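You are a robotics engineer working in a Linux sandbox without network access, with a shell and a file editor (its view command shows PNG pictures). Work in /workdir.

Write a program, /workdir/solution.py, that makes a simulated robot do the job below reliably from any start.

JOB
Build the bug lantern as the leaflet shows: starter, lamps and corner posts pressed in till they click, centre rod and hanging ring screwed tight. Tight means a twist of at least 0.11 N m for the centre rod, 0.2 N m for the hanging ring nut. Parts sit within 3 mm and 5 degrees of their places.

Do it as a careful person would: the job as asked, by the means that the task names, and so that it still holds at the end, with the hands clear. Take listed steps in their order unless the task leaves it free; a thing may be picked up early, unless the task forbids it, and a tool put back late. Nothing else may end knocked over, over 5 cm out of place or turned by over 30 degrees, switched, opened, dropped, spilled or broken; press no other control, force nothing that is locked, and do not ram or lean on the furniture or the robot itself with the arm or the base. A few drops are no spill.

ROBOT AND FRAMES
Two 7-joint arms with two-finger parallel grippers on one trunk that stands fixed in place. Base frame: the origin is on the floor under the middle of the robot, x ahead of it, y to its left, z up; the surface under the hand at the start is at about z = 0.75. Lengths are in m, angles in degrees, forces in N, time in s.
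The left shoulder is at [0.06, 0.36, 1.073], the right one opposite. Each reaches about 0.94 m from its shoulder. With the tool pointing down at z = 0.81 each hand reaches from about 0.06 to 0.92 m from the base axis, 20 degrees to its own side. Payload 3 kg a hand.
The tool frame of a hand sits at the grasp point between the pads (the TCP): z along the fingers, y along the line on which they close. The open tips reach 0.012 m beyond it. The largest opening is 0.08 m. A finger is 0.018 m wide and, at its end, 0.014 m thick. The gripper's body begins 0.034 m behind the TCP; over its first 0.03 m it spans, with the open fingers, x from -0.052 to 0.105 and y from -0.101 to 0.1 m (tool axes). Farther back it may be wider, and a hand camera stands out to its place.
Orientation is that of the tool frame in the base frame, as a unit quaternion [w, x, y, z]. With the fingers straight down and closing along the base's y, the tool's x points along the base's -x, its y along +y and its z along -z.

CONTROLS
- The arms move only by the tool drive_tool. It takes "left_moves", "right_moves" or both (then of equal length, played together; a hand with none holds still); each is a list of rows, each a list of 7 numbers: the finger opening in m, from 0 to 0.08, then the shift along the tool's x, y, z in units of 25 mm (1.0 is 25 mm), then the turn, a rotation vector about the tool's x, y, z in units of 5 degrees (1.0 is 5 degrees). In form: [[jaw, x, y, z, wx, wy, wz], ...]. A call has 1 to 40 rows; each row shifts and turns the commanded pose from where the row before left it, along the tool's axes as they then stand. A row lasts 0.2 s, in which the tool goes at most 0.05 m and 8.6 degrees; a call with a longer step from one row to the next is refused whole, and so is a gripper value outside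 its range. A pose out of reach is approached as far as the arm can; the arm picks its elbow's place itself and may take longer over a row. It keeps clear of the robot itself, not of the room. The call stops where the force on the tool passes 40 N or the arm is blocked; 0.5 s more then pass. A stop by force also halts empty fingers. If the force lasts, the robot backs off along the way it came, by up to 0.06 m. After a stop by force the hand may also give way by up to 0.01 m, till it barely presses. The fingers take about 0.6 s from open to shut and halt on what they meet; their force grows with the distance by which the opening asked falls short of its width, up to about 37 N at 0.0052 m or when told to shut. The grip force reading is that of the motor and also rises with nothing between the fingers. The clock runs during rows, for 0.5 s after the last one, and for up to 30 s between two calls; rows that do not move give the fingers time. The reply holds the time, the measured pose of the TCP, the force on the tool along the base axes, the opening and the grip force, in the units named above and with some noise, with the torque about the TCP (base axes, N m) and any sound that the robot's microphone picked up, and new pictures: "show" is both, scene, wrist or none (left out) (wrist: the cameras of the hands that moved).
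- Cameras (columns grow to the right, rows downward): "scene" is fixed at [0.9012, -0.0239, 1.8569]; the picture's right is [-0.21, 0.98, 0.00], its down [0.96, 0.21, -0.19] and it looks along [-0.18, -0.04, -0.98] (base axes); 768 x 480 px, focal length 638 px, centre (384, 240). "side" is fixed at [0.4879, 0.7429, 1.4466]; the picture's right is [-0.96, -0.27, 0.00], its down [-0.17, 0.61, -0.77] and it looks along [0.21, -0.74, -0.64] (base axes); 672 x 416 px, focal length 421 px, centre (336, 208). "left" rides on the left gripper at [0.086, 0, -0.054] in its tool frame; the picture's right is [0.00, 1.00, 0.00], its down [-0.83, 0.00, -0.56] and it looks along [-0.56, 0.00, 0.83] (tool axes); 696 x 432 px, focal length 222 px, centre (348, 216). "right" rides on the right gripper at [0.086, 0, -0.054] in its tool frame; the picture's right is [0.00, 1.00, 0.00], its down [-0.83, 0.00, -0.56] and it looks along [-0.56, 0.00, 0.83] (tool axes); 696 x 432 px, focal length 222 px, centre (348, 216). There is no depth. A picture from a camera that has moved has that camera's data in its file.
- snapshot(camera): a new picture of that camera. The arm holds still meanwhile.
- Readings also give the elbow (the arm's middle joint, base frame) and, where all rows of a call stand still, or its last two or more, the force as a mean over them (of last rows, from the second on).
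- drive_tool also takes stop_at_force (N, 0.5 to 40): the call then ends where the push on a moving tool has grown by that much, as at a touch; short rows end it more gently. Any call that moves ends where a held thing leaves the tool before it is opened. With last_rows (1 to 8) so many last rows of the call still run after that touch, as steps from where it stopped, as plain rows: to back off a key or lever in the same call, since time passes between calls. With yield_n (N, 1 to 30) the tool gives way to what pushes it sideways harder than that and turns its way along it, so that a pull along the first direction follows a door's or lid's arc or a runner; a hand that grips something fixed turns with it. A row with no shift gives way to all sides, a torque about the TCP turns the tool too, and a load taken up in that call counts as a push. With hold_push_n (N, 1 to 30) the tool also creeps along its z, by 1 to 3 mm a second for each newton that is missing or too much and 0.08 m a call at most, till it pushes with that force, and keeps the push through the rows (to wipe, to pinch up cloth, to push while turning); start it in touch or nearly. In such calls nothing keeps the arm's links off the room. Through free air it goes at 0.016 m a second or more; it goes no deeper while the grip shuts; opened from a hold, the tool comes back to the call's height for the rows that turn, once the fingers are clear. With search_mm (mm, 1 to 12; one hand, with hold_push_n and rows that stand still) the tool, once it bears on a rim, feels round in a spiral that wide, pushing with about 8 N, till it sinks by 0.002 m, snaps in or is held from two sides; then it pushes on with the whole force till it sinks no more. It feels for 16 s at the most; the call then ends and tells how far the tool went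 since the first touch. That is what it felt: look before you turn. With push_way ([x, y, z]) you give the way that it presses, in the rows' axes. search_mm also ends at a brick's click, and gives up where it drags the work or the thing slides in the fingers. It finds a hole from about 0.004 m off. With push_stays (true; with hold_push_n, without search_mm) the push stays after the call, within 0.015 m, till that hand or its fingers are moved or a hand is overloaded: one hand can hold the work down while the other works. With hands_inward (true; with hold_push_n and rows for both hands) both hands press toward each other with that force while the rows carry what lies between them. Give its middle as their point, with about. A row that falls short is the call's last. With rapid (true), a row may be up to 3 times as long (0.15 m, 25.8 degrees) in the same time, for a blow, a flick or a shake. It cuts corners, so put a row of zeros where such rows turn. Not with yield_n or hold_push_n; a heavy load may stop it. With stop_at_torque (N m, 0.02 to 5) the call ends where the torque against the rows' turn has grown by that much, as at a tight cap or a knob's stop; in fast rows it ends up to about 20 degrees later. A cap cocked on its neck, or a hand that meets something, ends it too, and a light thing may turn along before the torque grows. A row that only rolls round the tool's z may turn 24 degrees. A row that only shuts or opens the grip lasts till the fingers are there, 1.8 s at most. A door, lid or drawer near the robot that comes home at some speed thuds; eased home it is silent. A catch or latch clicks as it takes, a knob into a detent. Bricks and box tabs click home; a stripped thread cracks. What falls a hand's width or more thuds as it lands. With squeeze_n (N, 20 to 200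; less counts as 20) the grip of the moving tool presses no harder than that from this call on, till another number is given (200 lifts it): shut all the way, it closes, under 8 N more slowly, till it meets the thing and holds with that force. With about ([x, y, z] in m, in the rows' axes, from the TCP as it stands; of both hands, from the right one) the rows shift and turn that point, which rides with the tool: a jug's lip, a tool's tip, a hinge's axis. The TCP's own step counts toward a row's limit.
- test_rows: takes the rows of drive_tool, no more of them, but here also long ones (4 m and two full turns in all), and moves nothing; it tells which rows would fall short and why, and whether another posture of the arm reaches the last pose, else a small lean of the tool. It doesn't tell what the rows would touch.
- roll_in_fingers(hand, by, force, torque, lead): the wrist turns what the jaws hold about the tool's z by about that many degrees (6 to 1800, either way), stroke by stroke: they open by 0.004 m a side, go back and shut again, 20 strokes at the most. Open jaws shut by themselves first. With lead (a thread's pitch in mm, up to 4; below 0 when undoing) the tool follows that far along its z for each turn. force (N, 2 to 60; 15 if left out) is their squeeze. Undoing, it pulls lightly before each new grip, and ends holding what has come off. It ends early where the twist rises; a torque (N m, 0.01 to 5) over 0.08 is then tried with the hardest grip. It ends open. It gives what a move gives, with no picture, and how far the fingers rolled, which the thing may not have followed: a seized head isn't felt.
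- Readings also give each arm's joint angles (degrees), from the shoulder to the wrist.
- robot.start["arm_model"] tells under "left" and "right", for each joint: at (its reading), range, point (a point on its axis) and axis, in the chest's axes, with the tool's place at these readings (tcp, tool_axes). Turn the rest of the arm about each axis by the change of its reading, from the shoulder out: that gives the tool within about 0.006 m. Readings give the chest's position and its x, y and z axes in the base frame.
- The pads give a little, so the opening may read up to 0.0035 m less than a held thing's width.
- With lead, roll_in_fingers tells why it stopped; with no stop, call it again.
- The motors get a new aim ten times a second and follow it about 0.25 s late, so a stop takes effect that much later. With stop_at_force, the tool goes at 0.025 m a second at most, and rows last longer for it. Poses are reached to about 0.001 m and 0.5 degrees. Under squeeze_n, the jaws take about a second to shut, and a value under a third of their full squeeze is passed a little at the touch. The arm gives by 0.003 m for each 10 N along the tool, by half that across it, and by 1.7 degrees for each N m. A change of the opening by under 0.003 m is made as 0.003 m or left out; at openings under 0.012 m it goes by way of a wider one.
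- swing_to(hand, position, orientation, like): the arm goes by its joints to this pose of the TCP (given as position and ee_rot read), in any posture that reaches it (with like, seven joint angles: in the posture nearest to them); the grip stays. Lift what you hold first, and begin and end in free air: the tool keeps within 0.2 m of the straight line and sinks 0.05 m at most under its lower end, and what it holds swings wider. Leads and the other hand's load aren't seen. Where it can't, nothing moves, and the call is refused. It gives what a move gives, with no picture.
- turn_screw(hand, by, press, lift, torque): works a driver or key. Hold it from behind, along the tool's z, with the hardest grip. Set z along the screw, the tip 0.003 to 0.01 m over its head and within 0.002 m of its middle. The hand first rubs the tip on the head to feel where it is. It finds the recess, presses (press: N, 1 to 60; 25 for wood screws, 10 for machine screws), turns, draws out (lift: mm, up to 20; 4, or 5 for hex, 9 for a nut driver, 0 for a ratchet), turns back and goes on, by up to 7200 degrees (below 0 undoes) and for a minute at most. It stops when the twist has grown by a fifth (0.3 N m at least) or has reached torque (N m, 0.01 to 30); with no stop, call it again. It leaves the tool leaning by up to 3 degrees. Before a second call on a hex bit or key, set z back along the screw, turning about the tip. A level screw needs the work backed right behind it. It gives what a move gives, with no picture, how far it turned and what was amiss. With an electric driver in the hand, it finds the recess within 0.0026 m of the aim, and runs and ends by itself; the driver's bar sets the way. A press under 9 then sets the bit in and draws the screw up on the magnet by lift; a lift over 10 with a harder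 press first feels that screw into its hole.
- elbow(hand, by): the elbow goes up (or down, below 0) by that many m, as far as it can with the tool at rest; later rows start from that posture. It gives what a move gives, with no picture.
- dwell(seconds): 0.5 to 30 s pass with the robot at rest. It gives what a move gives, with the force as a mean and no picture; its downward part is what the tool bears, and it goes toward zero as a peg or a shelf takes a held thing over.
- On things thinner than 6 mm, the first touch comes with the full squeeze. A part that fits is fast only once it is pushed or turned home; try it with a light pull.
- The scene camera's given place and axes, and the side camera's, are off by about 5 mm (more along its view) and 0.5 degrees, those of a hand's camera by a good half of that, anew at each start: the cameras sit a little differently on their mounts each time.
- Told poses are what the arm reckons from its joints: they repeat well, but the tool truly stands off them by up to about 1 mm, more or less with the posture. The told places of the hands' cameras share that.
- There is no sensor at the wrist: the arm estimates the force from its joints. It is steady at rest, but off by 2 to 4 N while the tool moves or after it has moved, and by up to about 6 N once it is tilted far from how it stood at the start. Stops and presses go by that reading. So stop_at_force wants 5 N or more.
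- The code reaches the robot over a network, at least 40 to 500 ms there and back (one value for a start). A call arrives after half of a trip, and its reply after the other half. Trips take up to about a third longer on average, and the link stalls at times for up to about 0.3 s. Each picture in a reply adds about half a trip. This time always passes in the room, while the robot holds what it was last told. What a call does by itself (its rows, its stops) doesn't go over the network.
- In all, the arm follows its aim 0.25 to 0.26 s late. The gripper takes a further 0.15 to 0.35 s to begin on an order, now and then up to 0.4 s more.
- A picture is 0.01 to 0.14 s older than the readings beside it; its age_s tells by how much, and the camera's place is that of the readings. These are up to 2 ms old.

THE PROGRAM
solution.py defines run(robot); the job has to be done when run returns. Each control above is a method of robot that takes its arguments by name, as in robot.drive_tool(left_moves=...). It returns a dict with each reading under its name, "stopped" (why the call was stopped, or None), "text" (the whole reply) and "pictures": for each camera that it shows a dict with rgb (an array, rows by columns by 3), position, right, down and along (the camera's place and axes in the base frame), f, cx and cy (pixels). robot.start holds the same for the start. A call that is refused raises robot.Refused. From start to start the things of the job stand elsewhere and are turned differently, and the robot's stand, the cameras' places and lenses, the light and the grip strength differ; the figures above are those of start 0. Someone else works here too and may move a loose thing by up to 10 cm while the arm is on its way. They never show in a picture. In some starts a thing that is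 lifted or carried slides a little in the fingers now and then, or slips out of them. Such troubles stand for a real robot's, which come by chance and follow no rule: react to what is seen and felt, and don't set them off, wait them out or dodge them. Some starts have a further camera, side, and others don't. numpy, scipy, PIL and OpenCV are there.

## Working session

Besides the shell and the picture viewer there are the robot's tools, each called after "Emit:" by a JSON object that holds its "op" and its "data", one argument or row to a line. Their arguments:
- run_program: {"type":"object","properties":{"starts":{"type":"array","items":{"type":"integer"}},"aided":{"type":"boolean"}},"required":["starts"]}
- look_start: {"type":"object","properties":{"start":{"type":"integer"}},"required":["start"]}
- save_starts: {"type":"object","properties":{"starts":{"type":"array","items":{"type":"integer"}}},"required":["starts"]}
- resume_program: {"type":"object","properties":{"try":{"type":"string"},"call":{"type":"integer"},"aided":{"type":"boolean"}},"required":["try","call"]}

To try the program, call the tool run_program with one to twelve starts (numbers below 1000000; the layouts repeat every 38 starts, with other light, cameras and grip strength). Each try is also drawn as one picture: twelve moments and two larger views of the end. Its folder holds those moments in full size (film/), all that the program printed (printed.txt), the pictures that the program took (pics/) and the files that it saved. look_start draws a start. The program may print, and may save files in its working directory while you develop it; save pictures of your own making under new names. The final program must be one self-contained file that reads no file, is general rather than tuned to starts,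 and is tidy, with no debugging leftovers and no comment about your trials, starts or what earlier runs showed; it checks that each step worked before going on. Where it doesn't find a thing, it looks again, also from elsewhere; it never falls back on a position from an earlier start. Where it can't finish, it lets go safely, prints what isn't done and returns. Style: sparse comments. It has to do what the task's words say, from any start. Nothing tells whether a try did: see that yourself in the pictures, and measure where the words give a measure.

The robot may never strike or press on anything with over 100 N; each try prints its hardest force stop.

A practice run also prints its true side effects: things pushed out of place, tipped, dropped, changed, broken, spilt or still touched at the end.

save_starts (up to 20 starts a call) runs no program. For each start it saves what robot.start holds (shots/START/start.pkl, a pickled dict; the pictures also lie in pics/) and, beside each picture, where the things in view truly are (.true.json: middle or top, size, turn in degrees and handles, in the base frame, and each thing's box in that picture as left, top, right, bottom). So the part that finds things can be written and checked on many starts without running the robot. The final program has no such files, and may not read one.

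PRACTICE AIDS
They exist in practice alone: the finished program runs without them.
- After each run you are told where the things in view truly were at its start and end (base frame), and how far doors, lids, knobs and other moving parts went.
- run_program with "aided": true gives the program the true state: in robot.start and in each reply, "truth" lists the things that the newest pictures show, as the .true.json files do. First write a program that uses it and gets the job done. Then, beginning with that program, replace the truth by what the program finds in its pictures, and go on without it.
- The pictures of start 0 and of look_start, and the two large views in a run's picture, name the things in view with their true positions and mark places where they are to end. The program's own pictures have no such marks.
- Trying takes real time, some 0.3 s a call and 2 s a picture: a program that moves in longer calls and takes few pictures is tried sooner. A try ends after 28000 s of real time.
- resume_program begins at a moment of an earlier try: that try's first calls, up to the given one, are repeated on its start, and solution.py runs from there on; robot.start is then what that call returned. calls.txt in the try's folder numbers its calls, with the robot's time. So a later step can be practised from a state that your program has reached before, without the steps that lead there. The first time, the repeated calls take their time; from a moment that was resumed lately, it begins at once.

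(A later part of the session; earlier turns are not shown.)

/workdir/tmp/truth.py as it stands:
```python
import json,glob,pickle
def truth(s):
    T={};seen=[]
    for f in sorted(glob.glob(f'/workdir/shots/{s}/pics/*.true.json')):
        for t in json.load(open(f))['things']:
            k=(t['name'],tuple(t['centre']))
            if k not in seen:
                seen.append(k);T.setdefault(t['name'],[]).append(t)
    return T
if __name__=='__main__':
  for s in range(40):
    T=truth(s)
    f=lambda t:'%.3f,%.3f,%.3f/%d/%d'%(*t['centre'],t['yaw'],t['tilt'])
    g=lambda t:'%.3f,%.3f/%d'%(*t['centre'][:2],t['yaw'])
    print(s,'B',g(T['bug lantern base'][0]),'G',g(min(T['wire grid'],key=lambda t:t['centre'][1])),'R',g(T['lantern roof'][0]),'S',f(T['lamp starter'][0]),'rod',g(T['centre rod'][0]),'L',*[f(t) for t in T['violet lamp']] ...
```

```bash
cd /workdir; cat src/z_dev.py; cat tmp/build.sh; cat tmp/mock.py; cat tmp/lg.sh tmp/lf.sh; ls runs | tail -30; ls tmp
```

```text
# ================================================================ development hooks
import pickle, time, traceback, sys, os
np.set_printoptions(precision=1, suppress=True, linewidth=220)
LOG, DUMP, W0, SPY = None, None, time.time(), None
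TRUE_NAMES = {'base': 'bug lantern base', 'roof': 'lantern roof', 'starter': 'lamp starter', 'lamp': 'violet lamp'}


def note(*a):
    print('%5.0f %5.0f %4.0f' % (time.time() - W0, SPY.t if SPY else 0, time.process_time()), *a, file=LOG, flush=True)


def brief(T):
    return '%s z%s yaw %.1f' % (T[:3, 3], (T[:3, 2] * 100).round().astype(int), yaw_of(T))


def versus(kind, pose):
    if pose is None or not SPY:
        return ''
    mid = apply(pose, kind.shape.middle)
    ts = [t for t in SPY.truth or [] if t['name'] == TRUE_NAMES.get(kind.name, kind.name)]
    if not ts:
        return ''
    t = min(ts, key=lambda t: np.linalg.norm(1000 * np.array(t['centre']) - mid))
    return 'ERR %s tilt %.1f/%s yaw %.1f/%s' % (mid - 1000 * np.array(t['centre']), angle_between(pose[:3, 2], Z), t['tilt'], yaw_of(pose), t['yaw'])


def log_view(job, hand, view):
    if DUMP:
        pic = dict(SPY.picture)
        pic['rgb'] = cv2.imencode('.png', pic['rgb'])[1].tobytes()
        state = [(t.kind.name, t.pose if t.known else None, getattr(t.holder, 'name', None) or (t.holder.kind.name if t.holder else None)) for t in job.things]
        pickle.dump(dict(pic=pic, hand=hand.name, gap=hand.gap, mount=hand.camera.mount, wood=hand.camera.wood, state=state, truth=SPY.truth, t=SPY.t,
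                         other=(job.other(hand).pose, job.other(hand).gap)), DUMP)
        DUMP.flush()
    SPY.views += 1
    note('  view', SPY.views - 1, hand.name)


def log_fit(job, thing, pose, credit, tag='refit'):
    note(' ', tag, thing.kind.name, '%.2f' % credit, '' if pose is None else brief(pose), versus(thing.kind, pose))


def log_mounts(job):
    for h in job.hands:
        note('mount', h.name, untwist(inv(MOUNT) @ h.camera.mount).round(2).tolist())


def log_sight(job, hand, fits):
    for T, q in fits:
        note('  sight %.2f' % q, untwist(inv(hand.pose) @ T @ inv(hand.part.place)), versus(hand.part.kind, T))


def grip_text(g):
    return 'spot(%g,%g,w%g) at %s along %s x %s skew %g cost %.1f' % (g.spot.x, g.spot.z, g.spot.width, g.tool[:3, 3], (100 * g.tool[:3, 2]).round(), (100 * g.tool[:3, 0]).round(), g.skew, g.cost)


def log_pick(job, hand, part, grip):
    T = part.pose @ grip.tool
    note('PICK', part.kind.name, hand.name, grip_text(grip), 'lean %.0f' % angle_between(T[:3, 2], -Z), hand.arm.solve(T[None])[0][0].round())


def log_seek(job, thing, pose, credit):
    log_fit(job, thing, pose, credit, 'seek')
    kind = thing.kind
    ts = [t for t in SPY.all_truth.get(TRUE_NAMES.get(kind.name, kind.name), [])]
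    if kind.name == 'starter' and ts:
        mid = 1000 * np.array(ts[0]['centre'])
        if ts[0]['tilt'] < 5 and (pose is None or credit < CREDIT or np.linalg.norm(apply(pose, kind.shape.middle) - mid) > 5):
            note('  AIDED starter')
            return shift(mid - kind.shape.middle), 1.0
    return pose, credit


def log_placing(job, hand, p):
    T = above(job.base.pose @ p.seat, p.early) @ inv(hand.part.place)
    note('PLACE', hand.part.kind.name, hand.name, p.seat[:3, 3], 'early', p.early, 'cost %.1f' % p.cost, 'lean %.0f' % angle_between(T[:3, 2], -Z),
         'room %.1f' % room(skin_of(job.bodies(hand.part)), T, hand.grip.release), hand.arm.solve(T[None])[0][0].round())


def log_result(job, hand, watcher, part):
    views = [job.look(h) for h in (hand, watcher) if h]
    T, q, _ = fit(part.kind.shape, part.pose, views, job.bodies(part), [1.5, 1.5, 3, 2, 2, 2])
    note('DONE', part.kind.name, 'q %.2f' % q, untwist(inv(part.pose) @ T), versus(part.kind, part.pose))


class Spy:
    def __init__(s, robot):
        s.robot, s.start, s.Refused, s.t, s.truth, s.views, s.n = robot, robot.start, robot.Refused, 0, robot.start.get('truth'), 0, 0
        s.all_truth = {}
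        s.learn()

    def learn(s):
        for name in {t['name'] for t in s.truth or []}:
            s.all_truth[name] = [t for t in s.truth if t['name'] == name]

    def __getattr__(s, name):
        def call(**k):
            s.n += 1
            try:
                r = getattr(s.robot, name)(**k)
            except s.Refused as e:
                note('    REFUSED', name, e)
                raise
            s.truth, s.t = r.get('truth', s.truth), r.get('time_s', s.t)
            s.learn()
            if name == 'snapshot':
                s.picture = r['pictures'][k['camera']]
            elif name == 'test_rows':
                note('    #%d test' % s.n, r['text'][:200])
            else:
                h = k.get('hand') or ('left' if 'left_moves' in k else 'right')
                opts = {a: b for a, b in k.items() if not a.endswith('moves') and a not in ('hand', 'position', 'orientation', 'like')}
                extra = {a: b for a, b in r.items() if a in ('heard', 'fingers rolled', 'strokes', 'stops so far', h + '_mean force') or (name == 'roll_in_fingers' and not a.startswith(('left', 'right', 'chest', 'tr', 'te', 'pi', 'ti')))}
                note('    #%d' % s.n, h[0], name[:5], len(k.get(h + '_moves', [])), opts or '', 1000 * np.array(r[h + '_position']), 'q', np.array(r[h + '_joint angles']).round().astype(int),
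                     'F', r[h + '_wrist_force'], 'T', r[h + '_torque'], 'gap %.1f/%.0f' % (1000 * r[h + '_finger_gap'], r[h + '_grasp_force']), (r['stopped'] or '')[:130], extra or '')
            return r
        return call


def roll(angle):
    n = int(np.ceil(abs(angle) / 23))
    return [np.r_[0, 0, 0, 0, 0, angle / n]] * n


def screw_trial(job, hand, part, grip):
    rod = part.kind.name == 'centre rod'
    start = hand.pose

    def state():
        views = [job.look(h) for h in job.hands]
        P = job.base.pose @ above(part.kind.seats[0], -3)
        T, q, _ = fit(part.kind.shape, P if rod else part.pose, views, job.bodies(part), [1, 1, 3, 1, 1, 5])
        note('  SCREW height %.1f q %.2f' % (T[2, 3] - TABLE, q), versus(part.kind, T), 'base', versus(job.base.kind, job.base.pose))

    stops = 0
    for k in range(1, 17 if rod else 15):
        left = STROKE
        while left > 8 and stops < 4:
            before = hand.pose
            stopped = hand.drive(roll(left), stop_at_torque=0.15 if rod else 0.25) if k > (9 if rod else 0) else hand.drive(roll(left))
            turned = apart(before, hand.pose)[1]
            left -= turned
            hand.drive([], 3)
            held = hand.torque[2]
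            hand.open(14)
            hand.drive([], 3)
            note('  STROKE', k, 'turned %.1f' % turned, stopped, 'twist %.3f' % (held - hand.torque[2]))
            if not stopped:
                break
            hand.open(0)
            stops = stops + 1 if turned < 30 else 1
        if k % 4 == 0 or stops >= 4:
            state()
        if stops >= 4:
            break
        hand.open(14 if rod else 44)
        hand.drive(roll(-STROKE))
        hand.move(above(start, -min(0.5 * k, 6 if rod else 4)))
        hand.open(0)
    hand.open(14)
    hand.read(SPY.roll_in_fingers(hand=hand.name, by=90, force=60, torque=0.15 if rod else 0.26, lead=1))
    note(hand.stopped)
    state()
    hand.jaw = hand.gap


def dev_run(robot, only=None, files=True):
    global LOG, DUMP, SPY
    if files:
        LOG, DUMP = open('log.txt', 'w'), open('views.pkl', 'wb')
    SPY = Spy(robot)
    job = Job(SPY)
    persist, advance = job.persist, job.advance

    def skipping(step, done, tries=8):
        try:
            persist(step, done, tries)
        except StopIteration:
            pass
        except Setback as e:
            note('GAVE UP', e)
            for h in job.hands:
                if h.part:
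                    h.part.done = True
                    job.let_go(h)
                    h.move(above(h.pose, 50))

    def filtered(name):
        if only and not only(job, name):
            raise StopIteration
        advance(name)
    job.persist, job.advance = skipping, filtered
    try:
        job.build()
        note('FINISHED')
    except Exception:
        note('CRASH', traceback.format_exc())
    return job


def run(robot):
    dev_run(robot)
#!/bin/bash
cd /workdir
if [ "$1" = final ]; then cat src/[a-f]_*.py | grep -v '# dev$' > solution.py; else cat src/[a-f]_*.py src/z_dev.py $1 > solution.py; fi
python3 -m py_compile solution.py && wc -l solution.py
# usage: mock.py [render] starts...
exec(open('/workdir/tmp/dev.py').read())
exec(compile(open('/workdir/src/z_dev.py').read(),'/workdir/src/z_dev.py','exec'))
REV={v:k for k,v in TRUE_NAMES.items()}
class Mock:
    class Refused(Exception): pass
    def __init__(s,n,render):
        s.d=pickle.load(open(f'/workdir/shots/{n}/start.pkl','rb'));s.render=render;s.t=0;rng=np.random.default_rng(n)
        W=true_world(n);s.things=[Thing(KINDS[REV.get(k,k)],T) for k,v in W.items() for T in v]
        for t in s.things:
            low=apply(t.place,t.kind.shape.skin)[:,2].min()-TABLE
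            t.place=above(t.place,(4 if low>2 else 0)-low)
        mid=(W['rack'][0]+W['tray'][0])[:3,3]/2
        s.things.append(Thing(KINDS['leaflet'],at(mid[0]+rng.uniform(205,240),mid[1]+rng.uniform(20,110),750,rng.uniform(-12,12))))
        tree=cKDTree([p for p in skin_of([(t.kind.shape,t.pose) for t in s.things]) if p[2]>756])
        while 1:
            p=apply(W['tray'][0],[rng.uniform(-110,160),rng.uniform(-150,150),0])
            T=at(*p[:2],750+4*(p[0]<mid[0]+125),rng.uniform(0,360))@KINDS['hanging ring'].rests[1]
            if tree.query(apply(T,RING.skin))[0].min()>5 and np.abs(apply(inv(W['lantern roof'][0]),p)[:2]).max()>90: break
        s.things.append(Thing(KINDS['hanging ring'],T))
        s.base=[t for t in s.things if t.kind.name=='base'][0]
        s.H={}
        for h in('left','right'):
            H=s.H[h]=Hand(type('R',(),{'start':s.d}),h);H.arm.low,H.arm.high=np.array(s.d['arm_model'][h]['range']).T;H.arm.low[3]=30;H.cmd=H.pose;H.push=0;H.mount=MOUNT@twist(rng.normal(size=6)*[1.8,1.8,3,.2,.2,.2])
        s.start=dict(s.d);s.start['pictures']={h:s.picture(h) for h in s.H};s.start['truth']=s.truth();s.warned=set()
    def truth(s): return [dict(name=TRUE_NAMES.get(t.kind.name,t.kind.name),centre=apply(t.pose,t.kind.shape.middle)/1000,yaw=round(yaw_of(t.pose),1),tilt=round(angle_between(t.pose[:3,2],Z),1)) for t in s.things]
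    def picture(s,h):
        H=s.H[h];C=H.pose@MOUNT;rgb=np.full((432,696,3),100,np.uint8)
        if s.render:
            M=H.pose@H.mount;px=np.stack(np.meshgrid(np.arange(696),np.arange(432)),-1).reshape(-1,2)+RNG.uniform(-.4,.4,(696*432,2))
            rays=unit(np.c_[(px-[347.5,215.5])/222,np.ones(len(px))])@M[:3,:3].T
            B=[(t.kind.shape,t.pose) for t in s.things]+[(PALM,H.pose)]+finger_bodies(H.pose,H.gap)+s.H['left' if h=='right' else 'right'].bodies()
            out=[]
            for r in np.array_split(rays,8):
                d,c,n,o=cast(M[:3,3],r,B);out.append(COLOURS[c]*(0.75+0.3*(n@unit(np.array([-.5,.4,.7]))))[:,None])
            rgb=cv2.GaussianBlur(np.vstack(out).reshape(432,696,3),(0,0),.6).clip(0,255).astype(np.uint8)
        return dict(rgb=rgb,position=C[:3,3]/1000,right=C[:3,0],down=C[:3,1],along=C[:3,2],f=222,cx=348,cy=216)
    def reply(s,stopped=None,**k):
        r=dict(stopped=stopped,text='',time_s=s.t,truth=s.truth(),**k)
        for h,H in s.H.items():
            x,y,z,w=Rotation.from_matrix(H.pose[:3,:3]).as_quat()
            r.update({h+'_position':H.pose[:3,3]/1000,h+'_ee_rot':[w,x,y,z],h+'_joint angles':H.joints,h+'_finger_gap':H.gap/1000,h+'_wrist_force':[0,0,round(1.7*H.push,1)],h+'_torque':[0,0,0],h+'_grasp_force':0})
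        return r
    def snapshot(s,camera): s.t+=.4;return dict(pictures={camera:s.picture(camera)},truth=s.truth())
    def test_rows(s,**k): return dict(text='')
    def dwell(s,**k): return s.reply()
    def roll_in_fingers(s,**k): return s.reply()
    def swing_to(s,hand,position,orientation,like):
        note('WARN swing');H=s.H[hand];H.joints=np.array(like);H.cmd=H.pose=H.arm.forward(H.joints[None])[0][0];return s.reply()
    def warn(s,*a):
        if a[:3] not in s.warned: s.warned.add(a[:3]);note('WARN',*a)
    def drive_tool(s,**k):
        h='left' if 'left_moves' in k else 'right';H=s.H[h];O=s.H['left' if h=='right' else 'right'];rows=k[h+'_moves'];assert 0<len(rows)<=40;s.t+=.6;heard={}
        for row in rows:
            assert all(type(v) is float for v in row) and 0<=row[0]<=.08
            d=np.r_[np.array(row[1:4])*25,np.array(row[4:])*5];assert np.linalg.norm(d[:3])<=50 and np.linalg.norm(d[3:])<=(8.6 if d[:5].any() else 24)
            s.t+=max(.2,np.linalg.norm(d[:3])/25*('stop_at_force' in k))
            jaw=row[0]*1000
            if jaw!=H.jaw: s.t+=.8
            H.jaw=jaw
            if H.part and jaw>H.gap:
                p=H.part;H.part=None
                if p.holder is H:
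                    p.put(p.pose)
                    for seat in p.kind.seats:
                        if np.linalg.norm((s.base.pose@seat-p.pose)[:2,3])<3: p.put(above(p.pose,(s.base.pose@seat-p.pose)[2,3]-6*(p.kind.name=='centre rod' and getattr(p,'n',0))) if p.kind.fastening=='screw' else min((s.base.pose@above(seat,-6*(p.kind.name=='centre rod'))@S for S in p.kind.turns),key=lambda T:apart(T,p.pose)[1]));p.n=1;break
                    else:
                        if p is not s.base: low=apply(p.pose,p.kind.shape.skin)[:,2].min()-TABLE;note('  released at',round(low,1));p.put(above(p.pose,(4 if low>3 else 0)-low))
            if not H.part and jaw<1:
                dist,p,spot=min(((np.linalg.norm(apply(t.pose,[sp.x,0,sp.z])-H.pose[:3,3]),t,sp) for t in s.things for sp in t.kind.spots if any(abs((t.pose@S)[:3,1]@H.pose[:3,1])>.66 for S in sp.spins)),key=lambda a:a[0])
                if dist<20:
                    y=max(((p.pose@S)[:3,1] for S in spot.spins),key=lambda y:y@H.pose[:3,1]);P=p.pose
                    if spot.spins is not ROUND: P=spun(P,H.pose[:3,3],unit(np.cross(y,H.pose[:3,1])),angle_between(y,H.pose[:3,1]))
                    P=shift(-H.pose[:3,1]*((apply(P,[spot.x,0,spot.z])-H.pose[:3,3])@H.pose[:3,1]))@P
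                    p.put(P,H);H.part=p;H.gap=spot.width;p.clicked=False
            if not H.part: H.gap=jaw
            if not d.any(): continue
            H.cmd=H.cmd@twist(d);T=H.cmd;H.push=0
            if H.part and H.part.holder is H and H.part is not s.base:
                P=T@H.part.place
                for seat in H.part.kind.seats:
                    e=(P-s.base.pose@seat)[:3,3]+[0,0,7*(H.part.kind.fastening=='screw' and 'stop_at_force' not in k)]
                    if np.linalg.norm(e[:2])<2.5 and e[2]<0: H.push=-e[2];T=above(T,H.push);break
                if H.push>9 and not H.part.clicked: heard={'heard':'snap'};H.part.clicked=True
            q,miss=H.arm.solve(T[None],H.joints);H.joints=q[0];H.pose=H.arm.forward(q)[0][0]
            if miss[0]>2: s.warn('short',h,round(s.t/10),miss.round(),H.joints.round())
            for t in s.things:
                if t is not H.part and np.linalg.norm(t.pose[:3,3]-H.pose[:3,3])<450:
                    pts=skin_of([(t.kind.shape,t.pose)]);r=room(pts,H.pose,H.gap)
                    if r<-0.3: s.warn('hand hits',h,t.kind.name,round(r,1))
            if min(headroom(H.pose,H.gap))<0: s.warn('table',h,0)
            r=room(skin_of(O.bodies())[::3],H.pose,H.gap,30)
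            if r<5: s.warn('hands meet',h,round(s.t/10),round(r,1))
            if 'stop_at_force' in k and H.push>2: H.cmd=H.pose;H.push=0;return s.reply('stopped: force')
        return s.reply(**heard)
render=sys.argv[1]=='render'
if not render:
    def truest(kind,T,taken=()):
        c=[t.pose@S for t in M.things if t.kind.name==kind.name and not any(alike(kind,t.pose,S,10,180) for S in taken) for S in (kind.turns if T is not None else [UP])]
        return c[0] if T is None else min(c,key=lambda P:sum(apart(P,T)))
    search=lambda kind,views,region,others,taken=(),count=8:(truest(kind,None,taken),1.)
    settle=lambda kind,T,views,others,sigma:(truest(kind,T),1.)
    def fit(shape,T,*a,**k):
        kind=[k for k in KINDS.values() if k.shape is shape][0];return truest(kind,T),.8,None
    calibrate=lambda *a:None
    joined=lambda b:b[0][0]
    screw_trial=lambda *a:None
for n in sys.argv[1+render:]:
    LOG=open(f'/workdir/tmp/mock/{n}.txt','w');W0=time.time()
    M=Mock(int(n),render);dev_run(M,files=False);LOG.close()
    L=open(f'/workdir/tmp/mock/{n}.txt').read().splitlines()
    print(n,"lays",sum("LAY" in l for l in L),'skews',[l.split('skew')[1].split()[0] for l in L if 'PICK' in l and 'skew 0' not in l],L[-1][:150] if L[-1] else L[-2][:150],flush=True)
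    for l in L:
        if "WARN" in l or "SETBACK" in l or "GAVE" in l: print('    ',l[:170])
#!/bin/bash
# condensed log
grep -v '^ *[0-9]* *[0-9]* *[0-9]*     #' $1/log.txt | grep -v '  view ' | grep -v 'watcher \[\|refit rack' | awk '/ sight /{n++; if(n%2==0) next} {print}' | sed -E 's/^ *[0-9]+ +([0-9]+) +[0-9]+/\1/; s/ +/ /g; s/z\[ ?-?[01] -?[01] 100\]//' | cut -c1-${2:-150}
#!/bin/bash
# full log between sim times $2 and $3
awk -v a=$2 -v b=$3 '$2>=a && $2<=b' $1/log.txt | sed -E "s/^ *[0-9]+ +([0-9]+) +[0-9]+/\1/; s/ +/ /g; s/z\[ ?-?[01] -?[01] 100\]//; s/\{'(left|right)_mean force': [^}]*\}//; s/stop_at_//" | { if [ -z "$5" ]; then sed -E 's/ q \[[^]]*\]//'; else cat; fi; } | cut -c1-${4:-170}
003_start3
004_start3
005_start3
006_start3
007_start3
007_start7
009_start117
009_start193
009_start231
009_start3
009_start41
009_start79
010_start304
010_start305
010_start307
010_start308
010_start309
010_start311
010_start317
010_start318
010_start326
010_start332
010_start333
010_start340
a.jpg
a.png
b.jpg
ba.py
build.sh
c.py
dev.py
dims.py
geo.py
kin.py
lampsonly.py
lf.sh
lg.sh
lib0.py
m0.jpg
m12.jpg
m24.jpg
m36.jpg
mock
mock.py
mont.py
o1.txt
o2.txt
obs305.pkl
obs309.pkl
obs326.pkl
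obs332.pkl
pl.py
prof
ring0.pkl
ring1.pkl
ring19.pkl
ring2.pkl
ring21.pkl
ring26.pkl
ring28.pkl
ring29.pkl
ring3.pkl
ring36.pkl
ring4.pkl
ring5.pkl
rv.py
show.py
solution_old_experiment.py
src_010
src_v1
t1.py
t10.py
t11.py
t12.py
t13.py
t14.py
t2.py
t20.py
t21.py
t22.py
t23.py
t3.py
t30.py
t31.py
t32.py
t33.py
t34.py
t35.py
t36.py
t37.py
t4.py
t5.py
t6.py
t7.py
t8.py
t9.py
truth.py
```

```bash
cd /workdir; for s in 305 309 326 332; do echo == $s; grep -n 'STROKE\|SCREW\|DONE centre\|DONE hanging\|roll_' runs/010_start$s/log.txt | sed -E 's/ +/ /g' | cut -c1-170 | tail -32; done
```

```text
== 305
94: 970 218 109 DONE centre rod q 0.72 [-1.7 1. -0.7 0.2 0.3 -0.6] ERR [ 1.1 1.1 -0.7] tilt 0.1/0 yaw -1.5/-1.0
108: 1018 243 110 STROKE 1 turned 179.6 False twist -0.060
117: 1052 257 110 STROKE 2 turned 179.7 False twist 0.010
126: 1085 272 110 STROKE 3 turned 179.6 False twist -0.030
135: 1120 286 110 STROKE 4 turned 179.9 False twist -0.050
138: 1125 286 110 SCREW height 33.1 q 0.68 ERR [ 0.2 2.2 -0.9] tilt 0.7/0 yaw -92.1/-2.0 base ERR [ 0.5 1.7 -1.9] tilt 0.1/0 yaw -92.2/-92.0
147: 1165 303 110 STROKE 5 turned 179.8 False twist 0.060
156: 1197 316 110 STROKE 6 turned 179.9 False twist 0.010
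165: 1232 330 110 STROKE 7 turned 180.0 False twist -0.010
174: 1265 344 110 STROKE 8 turned 179.6 False twist -0.170
177: 1269 344 110 SCREW height 31.7 q 0.67 ERR [-0.6 2.6 -0.3] tilt 0.6/0 yaw -93.1/-2.0 base ERR [-0.5 1.7 -1.9] tilt 0.1/0 yaw -92.2/-92.0
186: 1300 359 110 STROKE 9 turned 180.0 False twist -0.230
195: 1334 374 110 STROKE 10 turned 179.4 False twist -0.120
204: 1372 388 110 STROKE 11 turned 179.9 False twist -0.220
213: 1406 402 110 STROKE 12 turned 143.7 True twist -0.030
219: 1428 410 110 STROKE 12 turned 36.2 False twist -0.010
222: 1432 410 110 SCREW height 29.7 q 0.68 ERR [-0.4 1.8 -0.3] tilt 0.3/0 yaw -92.1/69.0 base ERR [-0.5 1.7 -1.9] tilt 0.1/0 yaw -92.2/-92.0
231: 1462 424 110 STROKE 13 turned 5.6 True twist 0.040
237: 1487 434 111 STROKE 13 turned 174.7 False twist -0.050
246: 1518 446 111 STROKE 14 turned 8.0 True twist 0.030
252: 1543 454 111 STROKE 14 turned 40.4 True twist -0.010
258: 1564 462 111 STROKE 14 turned 4.8 True twist -0.010
264: 1591 471 111 STROKE 14 turned 110.9 True twist 0.010
270: 1610 478 111 STROKE 14 turned 2.2 True twist 0.010
276: 1633 486 111 STROKE 14 turned 13.7 False twist -0.030
285: 1671 498 111 STROKE 15 turned 9.8 True twist 0.030
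291: 1696 506 111 STROKE 15 turned 5.1 True twist 0.020
295: 1709 507 111 SCREW height 30.2 q 0.67 ERR [-0.5 1.4 0.2] tilt 0.2/0 yaw -90.6/69.0 base ERR [-0.5 1.7 -1.9] tilt 0.1/0 yaw -92.2/-92.0
297: 1779 528 111 #229 r roll_ 0 {'by': 90, 'force': 60, 'torque': 0.15, 'lead': 1} [646.1 105. 912.1] q [34 46 6 73 -5 61 27] F [-1.0, 1.5, -0.7] T [-0.16, -0.08, -0.1] 
301: 1786 528 111 SCREW height 30.2 q 0.72 ERR [-1. 1.5 0.2] tilt 0.6/0 yaw -92.8/68.0 base ERR [-0.5 1.7 -1.9] tilt 0.1/0 yaw -92.2/-92.0
306: 1799 533 111 DONE centre rod q 0.74 [-1. -0.1 0.1 0.3 0.3 -0.8] ERR [-0.4 1.9 -0.9] tilt 0.1/0 yaw -2.2/68.0
1235: 5074 1587 235 DONE hanging ring q 0.30 [ 0.8 -1.2 0.8 -0.1 -2.7 -0.9] 
== 309
254: 1475 412 106 STROKE 14 turned 23.6 False twist -0.030
263: 1505 425 107 STROKE 15 turned 16.2 True twist 0.000
269: 1529 435 107 STROKE 15 turned 164.0 False twist -0.010
278: 1567 450 107 STROKE 16 turned 179.9 False twist 0.060
281: 1571 450 107 SCREW height 30.0 q 0.68 ERR [-0.3 -0.4 -0. ] tilt 0.3/0 yaw -88.9/68.0 base ERR [-0.7 -0.8 -1.6] tilt 0.1/0 yaw -91.2/-92.0
287: 1671 488 107 #224 l roll_ 0 {'by': 90, 'force': 60, 'torque': 0.15, 'lead': 1} [661. 149.6 913. ] q [ -2 28 23 107 -14 48 -106] F [-0.2, 1.4, 0.3] T [-0.12, 0.19, 0.
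291: 1679 488 107 SCREW height 29.5 q 0.68 ERR [-0.3 -0.7 -0.5] tilt 0.2/0 yaw -89.2/68.0 base ERR [-0.7 -0.8 -1.6] tilt 0.1/0 yaw -91.2/-92.0
296: 1693 494 107 DONE centre rod q 0.73 [ 0.2 0.1 -0. -0.1 -0. 0.1] ERR [-0.7 -0.9 -0.6] tilt 0.1/0 yaw -1.2/68.0
2206: 8730 3356 677 DONE hanging ring q 0.58 [ 2.1 -4.1 -3.3 -0.7 -0.6 8.5] 
2221: 8842 3384 677 STROKE 1 turned 179.5 False twist 0.090
2230: 8929 3400 677 STROKE 2 turned 179.8 False twist 0.120
2239: 9001 3415 677 STROKE 3 turned 179.9 False twist -0.120
2248: 9089 3432 677 STROKE 4 turned 180.0 False twist 0.080
2251: 9094 3432 678 SCREW height 184.6 q 0.56 base ERR [ 4.7 2.7 -2.2] tilt 0.1/0 yaw -89.6/-97.0
2260: 9166 3448 678 STROKE 5 turned 179.6 False twist 0.100
2269: 9245 3464 678 STROKE 6 turned 179.5 False twist -0.030
2278: 9319 3480 678 STROKE 7 turned 179.9 False twist 0.030
2287: 9404 3496 678 STROKE 8 turned 179.9 False twist 0.200
2290: 9409 3496 678 SCREW height 181.5 q 0.56 base ERR [ 0.7 -5.3 -2.2] tilt 0.1/0 yaw -89.6/-104.0
2299: 9493 3514 678 STROKE 9 turned 180.0 False twist -0.020
2308: 9574 3530 678 STROKE 10 turned 179.7 False twist 0.070
2317: 9650 3546 678 STROKE 11 turned 179.9 False twist 0.040
2326: 9733 3562 678 STROKE 12 turned 179.9 False twist 0.060
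2329: 9739 3562 678 SCREW height 179.2 q 0.59 base ERR [-5.3 0.7 -2.2] tilt 0.1/0 yaw -89.6/-111.0
2338: 9806 3578 678 STROKE 13 turned 75.0 True twist 0.010
2344: 9848 3586 678 STROKE 13 turned 3.2 True twist -0.110
2350: 9890 3594 678 STROKE 13 turned 16.4 True twist -0.110
2356: 9930 3601 679 STROKE 13 turned 4.9 True twist -0.060
2360: 9949 3603 679 SCREW height 180.3 q 0.60 base ERR [-4.3 0.7 -2.2] tilt 0.1/0 yaw -89.6/-111.0
2362:10029 3619 679 #1666 l roll_ 0 {'by': 90, 'force': 60, 'torque': 0.26, 'lead': 1} [666.1 158.5 979.4] q [ 4 21 16 105 -7 55 -112] F [0.0, -0.4, -0.1] T [-0.03, 0.0, 
2366:10033 3619 679 SCREW height 180.0 q 0.56 base ERR [-4.3 0.7 -2.2] tilt 0.1/0 yaw -89.6/-111.0
2371:10046 3624 679 DONE hanging ring q 0.27 [-2.7 -2.7 5.9 -0.5 -0.2 0.9] 
== 326
149: 1265 363 145 DONE centre rod q 0.73 [-0.5 -0.7 0.6 0.1 0.5 -0. ] ERR [ 0.1 -1.1 -0.9] tilt 0.0/0 yaw 0.4/-1.0
163: 1309 387 145 STROKE 1 turned 179.6 False twist -0.010
172: 1341 402 146 STROKE 2 turned 179.6 False twist 0.040
181: 1381 418 146 STROKE 3 turned 180.0 False twist 0.040
190: 1416 432 146 STROKE 4 turned 179.7 False twist 0.090
193: 1422 432 146 SCREW height 33.1 q 0.69 ERR [ 0.4 -0.6 -0.9] tilt 0.1/0 yaw 90.6/-2.0 base ERR [ 0.1 -1.1 -2. ] tilt 0.0/0 yaw 90.4/90.0
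202: 1459 450 146 STROKE 5 turned 179.8 False twist 0.000
211: 1494 465 146 STROKE 6 turned 179.8 False twist -0.010
220: 1532 480 146 STROKE 7 turned 179.6 False twist -0.080
229: 1571 495 146 STROKE 8 turned 180.0 False twist 0.000
232: 1577 495 146 SCREW height 31.3 q 0.72 ERR [ 0.1 -0.9 -0.7] tilt 0.3/0 yaw 89.4/-2.0 base ERR [ 0.1 -1.1 -2. ] tilt 0.0/0 yaw 90.4/90.0
241: 1624 514 146 STROKE 9 turned 179.8 False twist 0.100
250: 1679 532 146 STROKE 10 turned 179.7 False twist -0.150
259: 1733 548 146 STROKE 11 turned 179.8 False twist -0.050
268: 1780 564 146 STROKE 12 turned 106.7 True twist -0.010
274: 1809 572 146 STROKE 12 turned 21.1 True twist -0.050
280: 1836 581 146 STROKE 12 turned 6.6 True twist 0.110
286: 1862 590 146 STROKE 12 turned 14.5 True twist -0.010
290: 1874 591 147 SCREW height 31.5 q 0.72 ERR [-0.9 -0.9 1.5] tilt 0.0/0 yaw 89.9/63.0 base ERR [ 0.1 -1.1 -2. ] tilt 0.0/0 yaw 90.4/90.0
292: 1930 608 147 #224 r roll_ 0 {'by': 90, 'force': 60, 'torque': 0.15, 'lead': 1} [702.1 -5.5 912.8] q [ 39 44 -14 78 11 59 68] F [-1.1, -0.2, 1.4] T [0.12, -0.04, 0.0]
296: 1936 608 147 SCREW height 29.6 q 0.71 ERR [-0.5 -0.8 -0.4] tilt 0.4/0 yaw 91.1/60.0 base ERR [ 0.1 -1.1 -2. ] tilt 0.0/0 yaw 90.4/90.0
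301: 1952 614 147 DONE centre rod q 0.72 [-2.2 1.6 0.3 0.6 1. -0.1] ERR [ 0.1 -1.1 -1. ] tilt 0.0/0 yaw 0.4/60.0
927: 4808 1494 233 DONE hanging ring q 0.26 [-2.8 -2.3 -2. -2.7 0.7 -1.2] 
== 332
78: 872 166 99 DONE centre rod q 0.70 [-2.9 1.5 0.9 0.7 0.4 -1.2] ERR [ 1.5 2. -0.7] tilt 0.1/0 yaw 2.0/3.0
92: 922 196 100 STROKE 1 turned 179.9 False twist 0.020
101: 960 213 100 STROKE 2 turned 179.9 False twist 0.010
110: 994 230 100 STROKE 3 turned 179.6 False twist 0.090
119: 1032 247 100 STROKE 4 turned 179.6 False twist 0.030
122: 1038 247 100 SCREW height 32.1 q 0.64 ERR [ 1.9 0.8 -1.9] tilt 0.1/0 yaw -176.3/2.0 base ERR [ 0.8 1.4 -1.7] tilt 0.1/0 yaw -177.8/-178.0
131: 1081 268 100 STROKE 5 turned 179.6 False twist 0.030
140: 1121 285 100 STROKE 6 turned 179.8 False twist -0.040
149: 1162 302 100 STROKE 7 turned 179.9 False twist 0.000
158: 1199 318 100 STROKE 8 turned 180.0 False twist -0.040
161: 1205 318 101 SCREW height 31.9 q 0.67 ERR [ 1.6 1. -0.1] tilt 0.4/0 yaw -176.0/4.0 base ERR [ 0.8 0.4 -1.7] tilt 0.1/0 yaw -177.8/-178.0
170: 1251 338 101 STROKE 9 turned 179.8 False twist 0.090
179: 1285 355 101 STROKE 10 turned 55.7 True twist -0.040
185: 1315 367 101 STROKE 10 turned 124.6 False twist -0.040
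194: 1349 383 101 STROKE 11 turned 60.8 True twist -0.020
200: 1380 394 101 STROKE 11 turned 68.7 True twist -0.010
206: 1405 404 101 STROKE 11 turned 50.8 False twist 0.040
215: 1446 422 101 STROKE 12 turned 179.7 False twist 0.010
218: 1452 422 101 SCREW height 30.6 q 0.65 ERR [1.7 1.1 0.6] tilt 0.1/0 yaw -177.7/70.0 base ERR [ 0.8 0.4 -1.7] tilt 0.1/0 yaw -177.8/-178.0
227: 1489 440 101 STROKE 13 turned 17.6 True twist 0.010
233: 1513 449 101 STROKE 13 turned 3.7 True twist -0.010
239: 1539 458 101 STROKE 13 turned 28.0 True twist -0.070
243: 1553 460 101 SCREW height 30.2 q 0.76 ERR [ 0.9 -0.9 0.2] tilt 0.1/0 yaw -174.3/69.0 base ERR [ 0.8 0.4 -1.7] tilt 0.1/0 yaw -177.8/-178.0
245: 1597 478 101 #186 r roll_ 0 {'by': 90, 'force': 60, 'torque': 0.15, 'lead': 1} [704.8 -6.3 913.6] q [ 21 43 11 78 -8 59 -18] F [1.8, -1.4, 0.7] T [0.13, 0.16, -0.01]
249: 1605 478 101 SCREW height 30.6 q 0.73 ERR [ 0.5 -1. 0.6] tilt 0.5/0 yaw -178.3/68.0 base ERR [ 0.8 0.4 -1.7] tilt 0.1/0 yaw -177.8/-178.0
254: 1620 485 102 DONE centre rod q 0.74 [-0.9 -1.1 1.2 -0.1 0.2 -0.3] ERR [ 0.9 0.4 -0.7] tilt 0.1/0 yaw 2.2/68.0
1130: 5339 1770 243 DONE hanging ring q 0.23 [ 1.3 -0.9 -0.9 -1.1 0. -1.7] 
```

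```bash
cd /workdir; ls runs/010_start305 runs/010_start305/film; cat runs/010_start305/printed.txt | head -20; cat tmp/dev.py | head -60; free -m; nproc
```

```text
runs/010_start305:
calls.txt
film
film.png
log.txt
pics
printed.txt
solution.py
views.pkl

runs/010_start305/film:
00_0s.png
01_97s.png
02_161s.png
03_227s.png
04_317s.png
05_438s.png
06_559s.png
07_768s.png
08_1074s.png
09_1394s.png
10_1548s.png
11_1809s.png
import sys,pickle,glob,time
for _f in sorted(glob.glob('/workdir/src/[a-f]_*.py')): exec(compile(open(_f).read(),_f,'exec'))
np.set_printoptions(precision=2,suppress=True,linewidth=200)
class Eye:
    def __init__(s,t=(0,0,0),r=(0,0,0)): s.mount=MOUNT@twist(np.r_[t,r]);s.wood=None
def load(f,eyes=None):
    V=[]
    eyes=eyes or {'left':Eye(),'right':Eye()}
    for p in pickle.load(open(f'/workdir/runs/{f}/views.pkl','rb')):
        v=View(p,eyes.get(p['h']) or Eye(),1000*p['gap'] if 'gap' in p else None);v.rgb=p['rgb'];v.raw=p;V.append(v)
    return V
def E3(): return {'left':Eye([1.09,-0.14,5.56],[-0.015,0.305,-0.06]),'right':Eye([1.63,5.13,2.2],[-0.16,0.316,0.095])}
def overlay(v,bodies,others=[],size=700,pad=12,focus=None,blocked=True,gamma=0.65):
    P=[]
    for i,(s,T) in enumerate(bodies):
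        e,st,w=outline(v,s,T,[b for j,b in enumerate(bodies) if j!=i]+others+(v.blockers if blocked else []),3000)
        if len(e): P.append(np.c_[v.project(apply(T,e[:,0])),w])
    P=np.vstack(P) if P else np.array([[348,216,1.]])
    Q=P[:,:2] if focus is None else v.project(focus)
    c=(Q.min(0)+Q.max(0))/2;r=(Q.max(0)-Q.min(0)).max()/2+pad;k=size/2/r
    M=np.array([[k,0,size/2-k*c[0]],[0,k,size/2-k*c[1]]])
    im=cv2.warpAffine(v.rgb[:,:,::-1],M,(size,size),flags=cv2.INTER_CUBIC);im=(255*(im/255.)**gamma).astype(np.uint8)
    for x,y,w in P:
        q=M@[x,y,1];cv2.circle(im,(int(q[0]*8),int(q[1]*8)),9,(0,0,255) if w>0.9 else (255,0,255) if w>0.5 else (255,255,0),-1,cv2.LINE_AA,3)
    return im
def sheet(ims,cols=2,f='/workdir/tmp/a.jpg'):
    ims=list(ims)
    while len(ims)%cols: ims.append(ims[0]*0)
    cv2.imwrite(f,np.vstack([np.hstack(ims[i:i+cols]) for i in range(0,len(ims),cols)]),[1,90])
def at(x,y,z,yaw=0): return shift(x,y,z)@turn(Z,yaw)
import truth as tr
SH={'bug lantern base':BASE,'guard panel':PANEL,'wire grid':GRID,'lantern roof':ROOF,'corner post':POST,'violet lamp':LAMP,'lamp starter':STARTER,'centre rod':ROD}
def true_pose(t):
    h=t['size'][2]*500;T=at(*np.array(t['centre'])*1000,t['yaw'])
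    return T@turn(Y,t['tilt'])@shift(0,0,-h)
def true_world(s):
    Tr=tr.truth(s);W={k:[true_pose(t) for t in v] for k,v in Tr.items()}
    g=min(W['wire grid'],key=lambda T:T[1,3]);p=max(W['corner post'],key=lambda T:T[1,3]);W['rack']=[g@inv(RACK_SLOTS['wire grid'][0])];W['tray']=[W['centre rod'][0]@inv(ROD_SLOT)]
    return W
SH.update(rack=RACK,tray=TRAY)
def start_views(s,cal=True):
    d=pickle.load(open(f'/workdir/shots/{s}/start.pkl','rb'));V={}
    for h,p in d['pictures'].items():
        v=V[h]=View(p,Eye(),80 if h in('left','right') else None);v.rgb=p['rgb']
        if v.gap and cal:
            T,q,H=fit(PAIR80,v.tool,[v],[],[3,3,3,.1,.1,.1],about=v.camera,blocked=False);v.source.mount=inv(T)@v.camera
    return d,V
PAIR80=finger_pair(80)
               total        used        free      shared  buff/cache   available
Mem:            3987         332        3343          13         544        3655
Swap:              0           0           0
2
```

```bash
cd /workdir; for s in 305 309 326 332; do echo == $s; grep -A1 'roll_ ' runs/010_start$s/log.txt | sed -E 's/ +/ /g' | cut -c1-700; done; tmp/lf.sh runs/010_start305 400 480 200
```

```text
== 305
 1779 528 111 #229 r roll_ 0 {'by': 90, 'force': 60, 'torque': 0.15, 'lead': 1} [646.1 105. 912.1] q [34 46 6 73 -5 61 27] F [-1.0, 1.5, -0.7] T [-0.16, -0.08, -0.1] gap 12.5/0 {'stopped': None, 'right_mean force': [-0.89, 1.28, -0.59], 'fingers rolled': 90.0, 'strokes': 3}
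 1779 528 111 
== 309
 1671 488 107 #224 l roll_ 0 {'by': 90, 'force': 60, 'torque': 0.15, 'lead': 1} [661. 149.6 913. ] q [ -2 28 23 107 -14 48 -106] F [-0.2, 1.4, 0.3] T [-0.12, 0.19, 0.06] gap 12.5/0 {'stopped': None, 'left_mean force': [-0.5, 1.49, 0.22], 'fingers rolled': 90.0, 'strokes': 4}
 1671 488 107 
--
10029 3619 679 #1666 l roll_ 0 {'by': 90, 'force': 60, 'torque': 0.26, 'lead': 1} [666.1 158.5 979.4] q [ 4 21 16 105 -7 55 -112] F [0.0, -0.4, -0.1] T [-0.03, 0.0, 0.15] gap 11.4/0 the twist at the wrist rose to the torque asked for {'stopped': 'the twist at the wrist rose to the torque asked for', 'left_mean force': [0.08, -0.31, -0.21], 'fingers rolled': 2.0, 'strokes': 2}
10029 3619 679 the twist at the wrist rose to the torque asked for
== 326
 1930 608 147 #224 r roll_ 0 {'by': 90, 'force': 60, 'torque': 0.15, 'lead': 1} [702.1 -5.5 912.8] q [ 39 44 -14 78 11 59 68] F [-1.1, -0.2, 1.4] T [0.12, -0.04, 0.0] gap 12.4/0 the twist at the wrist rose to the torque asked for {'stopped': 'the twist at the wrist rose to the torque asked for', 'right_mean force': [-1.08, -0.16, 1.42], 'fingers rolled': 2.0, 'strokes': 2}
 1930 608 147 the twist at the wrist rose to the torque asked for
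== 332
 1597 478 101 #186 r roll_ 0 {'by': 90, 'force': 60, 'torque': 0.15, 'lead': 1} [704.8 -6.3 913.6] q [ 21 43 11 78 -8 59 -18] F [1.8, -1.4, 0.7] T [0.13, 0.16, -0.01] gap 12.4/0 the twist at the wrist rose to the torque asked for {'stopped': 'the twist at the wrist rose to the torque asked for', 'right_mean force': [1.82, -1.32, 0.74], 'fingers rolled': 17.0, 'strokes': 2}
 1597 478 101 the twist at the wrist rose to the torque asked for
401 #157 r drive 1 [646. 104.7 913.1] F [-1.0, 2.0, -0.7] T [-0.38, -0.1, -0.01] gap 13.7/0 
402 #158 r drive 3 [646. 104.7 913.1] F [-1.0, 2.0, -0.6] T [-0.38, -0.1, -0.01] gap 13.7/0 
402 STROKE 12 turned 143.7 True twist -0.030
404 #159 r drive 1 [645.9 104.7 913.1] F [-1.0, 2.0, -0.6] T [-0.38, -0.1, -0.01] gap 5.5/32 
405 #160 r drive 2 {'torque': 0.15} [645.8 105.1 913.2] F [-3.7, 0.7, 1.3] T [-0.35, -0.15, 0.07] gap 5.5/32 
407 #161 r drive 3 [645.8 105. 913.2] F [-3.6, 1.4, 0.5] T [-0.34, -0.15, 0.0] gap 5.5/33 
408 #162 r drive 1 [645.8 105. 913.1] F [-1.0, 1.2, 0.3] T [-0.33, -0.08, 0.01] gap 14.4/0 
410 #163 r drive 3 [645.8 105. 913.2] F [-1.0, 1.4, 0.3] T [-0.34, -0.08, 0.01] gap 14.4/0 
410 STROKE 12 turned 36.2 False twist -0.010
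410 view 25 left
410 view 26 right
410 SCREW height 29.7 q 0.68 ERR [-0.4 1.8 -0.3] tilt 0.3/0 yaw -92.1/69.0 base ERR [-0.5 1.7 -1.9] tilt 0.1/0 yaw -92.2/-92.0
412 #166 r drive 1 [645.8 105. 913.2] F [-1.0, 1.3, 0.2] T [-0.33, -0.08, 0.01] gap 14.4/0 
415 #167 r drive 8 [646.3 104.7 913.1] F [-0.9, 3.1, -0.5] T [-0.41, 0.0, -0.24] gap 14.4/0 
417 #168 r drive 1 [646. 105. 912.8] F [-0.1, 1.6, 0.1] T [-0.24, -0.07, -0.05] gap 14.4/0 
418 #169 r drive 1 [645.8 104.9 912.8] F [-0.6, 1.3, 0.2] T [-0.38, -0.09, -0.08] gap 5.3/32 
419 #170 r drive 8 {'torque': 0.15} [645.6 105.1 912.8] F [-3.0, 4.1, 0.6] T [-0.39, -0.26, 0.14] gap 5.5/32 stopped in row 2 (right hand): the torque grew by the amount asked; the commanded pose is n
421 #171 r drive 3 [645.6 105.1 912.8] F [-2.4, 4.0, 0.9] T [-0.3, -0.21, 0.04] gap 5.5/32 
422 #172 r drive 1 [645.6 105.1 912.8] F [-2.3, 2.1, 0.6] T [-0.27, -0.28, 0.0] gap 14.4/0 
424 #173 r drive 3 [645.6 105.1 912.8] F [-2.3, 2.1, 0.6] T [-0.28, -0.29, 0.0] gap 14.4/0 
424 STROKE 13 turned 5.6 True twist 0.040
426 #174 r drive 1 [645.6 105.1 912.8] F [-2.5, 2.2, 0.7] T [-0.28, -0.29, 0.02] gap 5.5/32 
429 #175 r drive 8 {'torque': 0.15} [645.4 105.3 912.9] F [0.5, 1.7, 0.0] T [-0.18, -0.08, -0.16] gap 5.3/32 
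431 #176 r drive 3 [645.4 105.2 912.9] F [0.3, 2.8, 0.2] T [-0.17, -0.05, -0.15] gap 5.3/32 
432 #177 r drive 1 [645.4 105.2 912.9] F [-0.4, 1.5, 0.8] T [-0.21, -0.03, -0.09] gap 14.4/0 
434 #178 r drive 3 [645.4 105.2 912.9] F [-0.5, 1.4, 0.9] T [-0.21, -0.04, -0.1] gap 14.4/0 
434 STROKE 13 turned 174.7 False twist -0.050
435 #179 r drive 1 [645.4 105.2 912.9] F [-0.4, 1.5, 0.8] T [-0.22, -0.04, -0.09] gap 14.4/0 
438 #180 r drive 8 [645.6 105.4 913.2] F [-1.2, 1.9, 0.1] T [-0.22, 0.12, -0.11] gap 14.4/0 
439 #181 r drive 1 [645.7 104.9 912.1] F [-1.0, 2.1, -0.1] T [-0.33, 0.01, -0.12] gap 14.4/0 
440 #182 r drive 1 [645.7 105. 912.3] F [-1.3, 2.0, -0.1] T [-0.34, 0.02, -0.14] gap 5.5/32 
442 #183 r drive 8 {'torque': 0.15} [645.5 105.3 912.3] F [-1.4, 3.7, 0.3] T [-0.45, 0.08, 0.14] gap 5.5/32 stopped in row 2 (right hand): the torque grew by the amount asked; the commanded pose is no
443 #184 r drive 3 [645.5 105.3 912.3] F [-1.2, 3.5, 0.3] T [-0.48, 0.08, 0.03] gap 5.5/32 
445 #185 r drive 1 [645.5 105.2 912.3] F [-1.1, 2.5, 0.1] T [-0.47, 0.08, 0.0] gap 14.4/0 
446 #186 r drive 3 [645.5 105.3 912.3] F [-1.1, 2.6, 0.3] T [-0.48, 0.07, 0.0] gap 14.4/0 
446 STROKE 14 turned 8.0 True twist 0.030
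448 #187 r drive 1 [645.5 105.3 912.3] F [-1.2, 2.6, 0.2] T [-0.47, 0.05, 0.01] gap 5.5/32 
450 #188 r drive 8 {'torque': 0.15} [645.8 105.2 912.4] F [-0.9, 2.6, 0.4] T [-0.15, -0.07, -0.05] gap 5.5/32 stopped in row 3 (right hand): the torque grew by the amount asked; the commanded pose is 
451 #189 r drive 3 [645.9 105.2 912.4] F [-0.9, 2.5, -0.1] T [-0.17, -0.08, -0.05] gap 5.5/32 
453 #190 r drive 1 [645.9 105.1 912.3] F [-1.0, 2.2, -0.2] T [-0.18, -0.06, -0.04] gap 13.7/0 
454 #191 r drive 3 [645.9 105.1 912.3] F [-0.9, 2.1, -0.1] T [-0.18, -0.05, -0.04] gap 13.7/0 
454 STROKE 14 turned 40.4 True twist -0.010
456 #192 r drive 1 [645.9 105.1 912.3] F [-1.0, 1.9, -0.1] T [-0.18, -0.06, -0.04] gap 5.5/32 
457 #193 r drive 6 {'torque': 0.15} [645.8 104.8 912.4] F [-1.1, 1.5, 1.6] T [-0.11, -0.05, 0.03] gap 5.5/32 stopped in row 2 (right hand): the torque grew by the amount asked; the commanded pose is n
459 #194 r drive 3 [645.8 104.8 912.4] F [-1.4, 1.4, 1.5] T [-0.23, -0.05, 0.03] gap 5.5/32 
460 #195 r drive 1 [645.8 104.8 912.3] F [-0.6, 1.8, 1.2] T [-0.24, -0.04, 0.04] gap 13.7/0 
462 #196 r drive 3 [645.8 104.8 912.4] F [-0.8, 1.8, 1.2] T [-0.24, -0.05, 0.04] gap 13.7/0 
462 STROKE 14 turned 4.8 True twist -0.010
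464 #197 r drive 1 [645.8 104.8 912.4] F [-0.8, 1.8, 1.2] T [-0.24, -0.05, 0.03] gap 5.5/32 
466 #198 r drive 6 {'torque': 0.15} [645.7 104.8 912.5] F [-1.2, 2.6, -0.3] T [-0.34, 0.0, -0.06] gap 5.5/32 stopped in row 6 (right hand): the torque grew by the amount asked; the commanded pose is n
468 #199 r drive 3 [645.8 104.7 912.5] F [-1.3, 3.0, -0.4] T [-0.34, -0.01, -0.06] gap 5.5/32 
469 #200 r drive 1 [645.8 104.7 912.5] F [-0.9, 2.9, -0.3] T [-0.34, -0.02, -0.07] gap 13.7/0 
471 #201 r drive 3 [645.8 104.7 912.5] F [-0.8, 2.7, -0.3] T [-0.32, 0.0, -0.07] gap 13.7/0 
471 STROKE 14 turned 110.9 True twist 0.010
472 #202 r drive 1 [645.8 104.7 912.5] F [-0.9, 2.7, -0.4] T [-0.33, 0.0, -0.05] gap 5.5/32 
473 #203 r drive 1 {'torque': 0.15} [645.8 104.6 912.5] F [-1.1, 2.5, 0.1] T [-0.22, -0.02, 0.02] gap 5.5/32 stopped in row 1 (right hand): the torque grew by the amount asked; the commanded pose is n
475 #204 r drive 3 [645.9 104.5 912.5] F [-1.2, 2.2, -0.4] T [-0.24, -0.03, 0.01] gap 5.5/32 
476 #205 r drive 1 [645.9 104.5 912.5] F [-1.2, 2.2, -0.5] T [-0.25, -0.03, 0.0] gap 13.7/0 
478 #206 r drive 3 [645.9 104.5 912.5] F [-1.1, 2.2, -0.5] T [-0.24, -0.03, 0.0] gap 13.7/0 
478 STROKE 14 turned 2.2 True twist 0.010
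480 #207 r drive 1 [645.8 104.5 912.5] F [-1.2, 2.2, -0.5] T [-0.24, -0.03, 0.0] gap 5.5/32 
```

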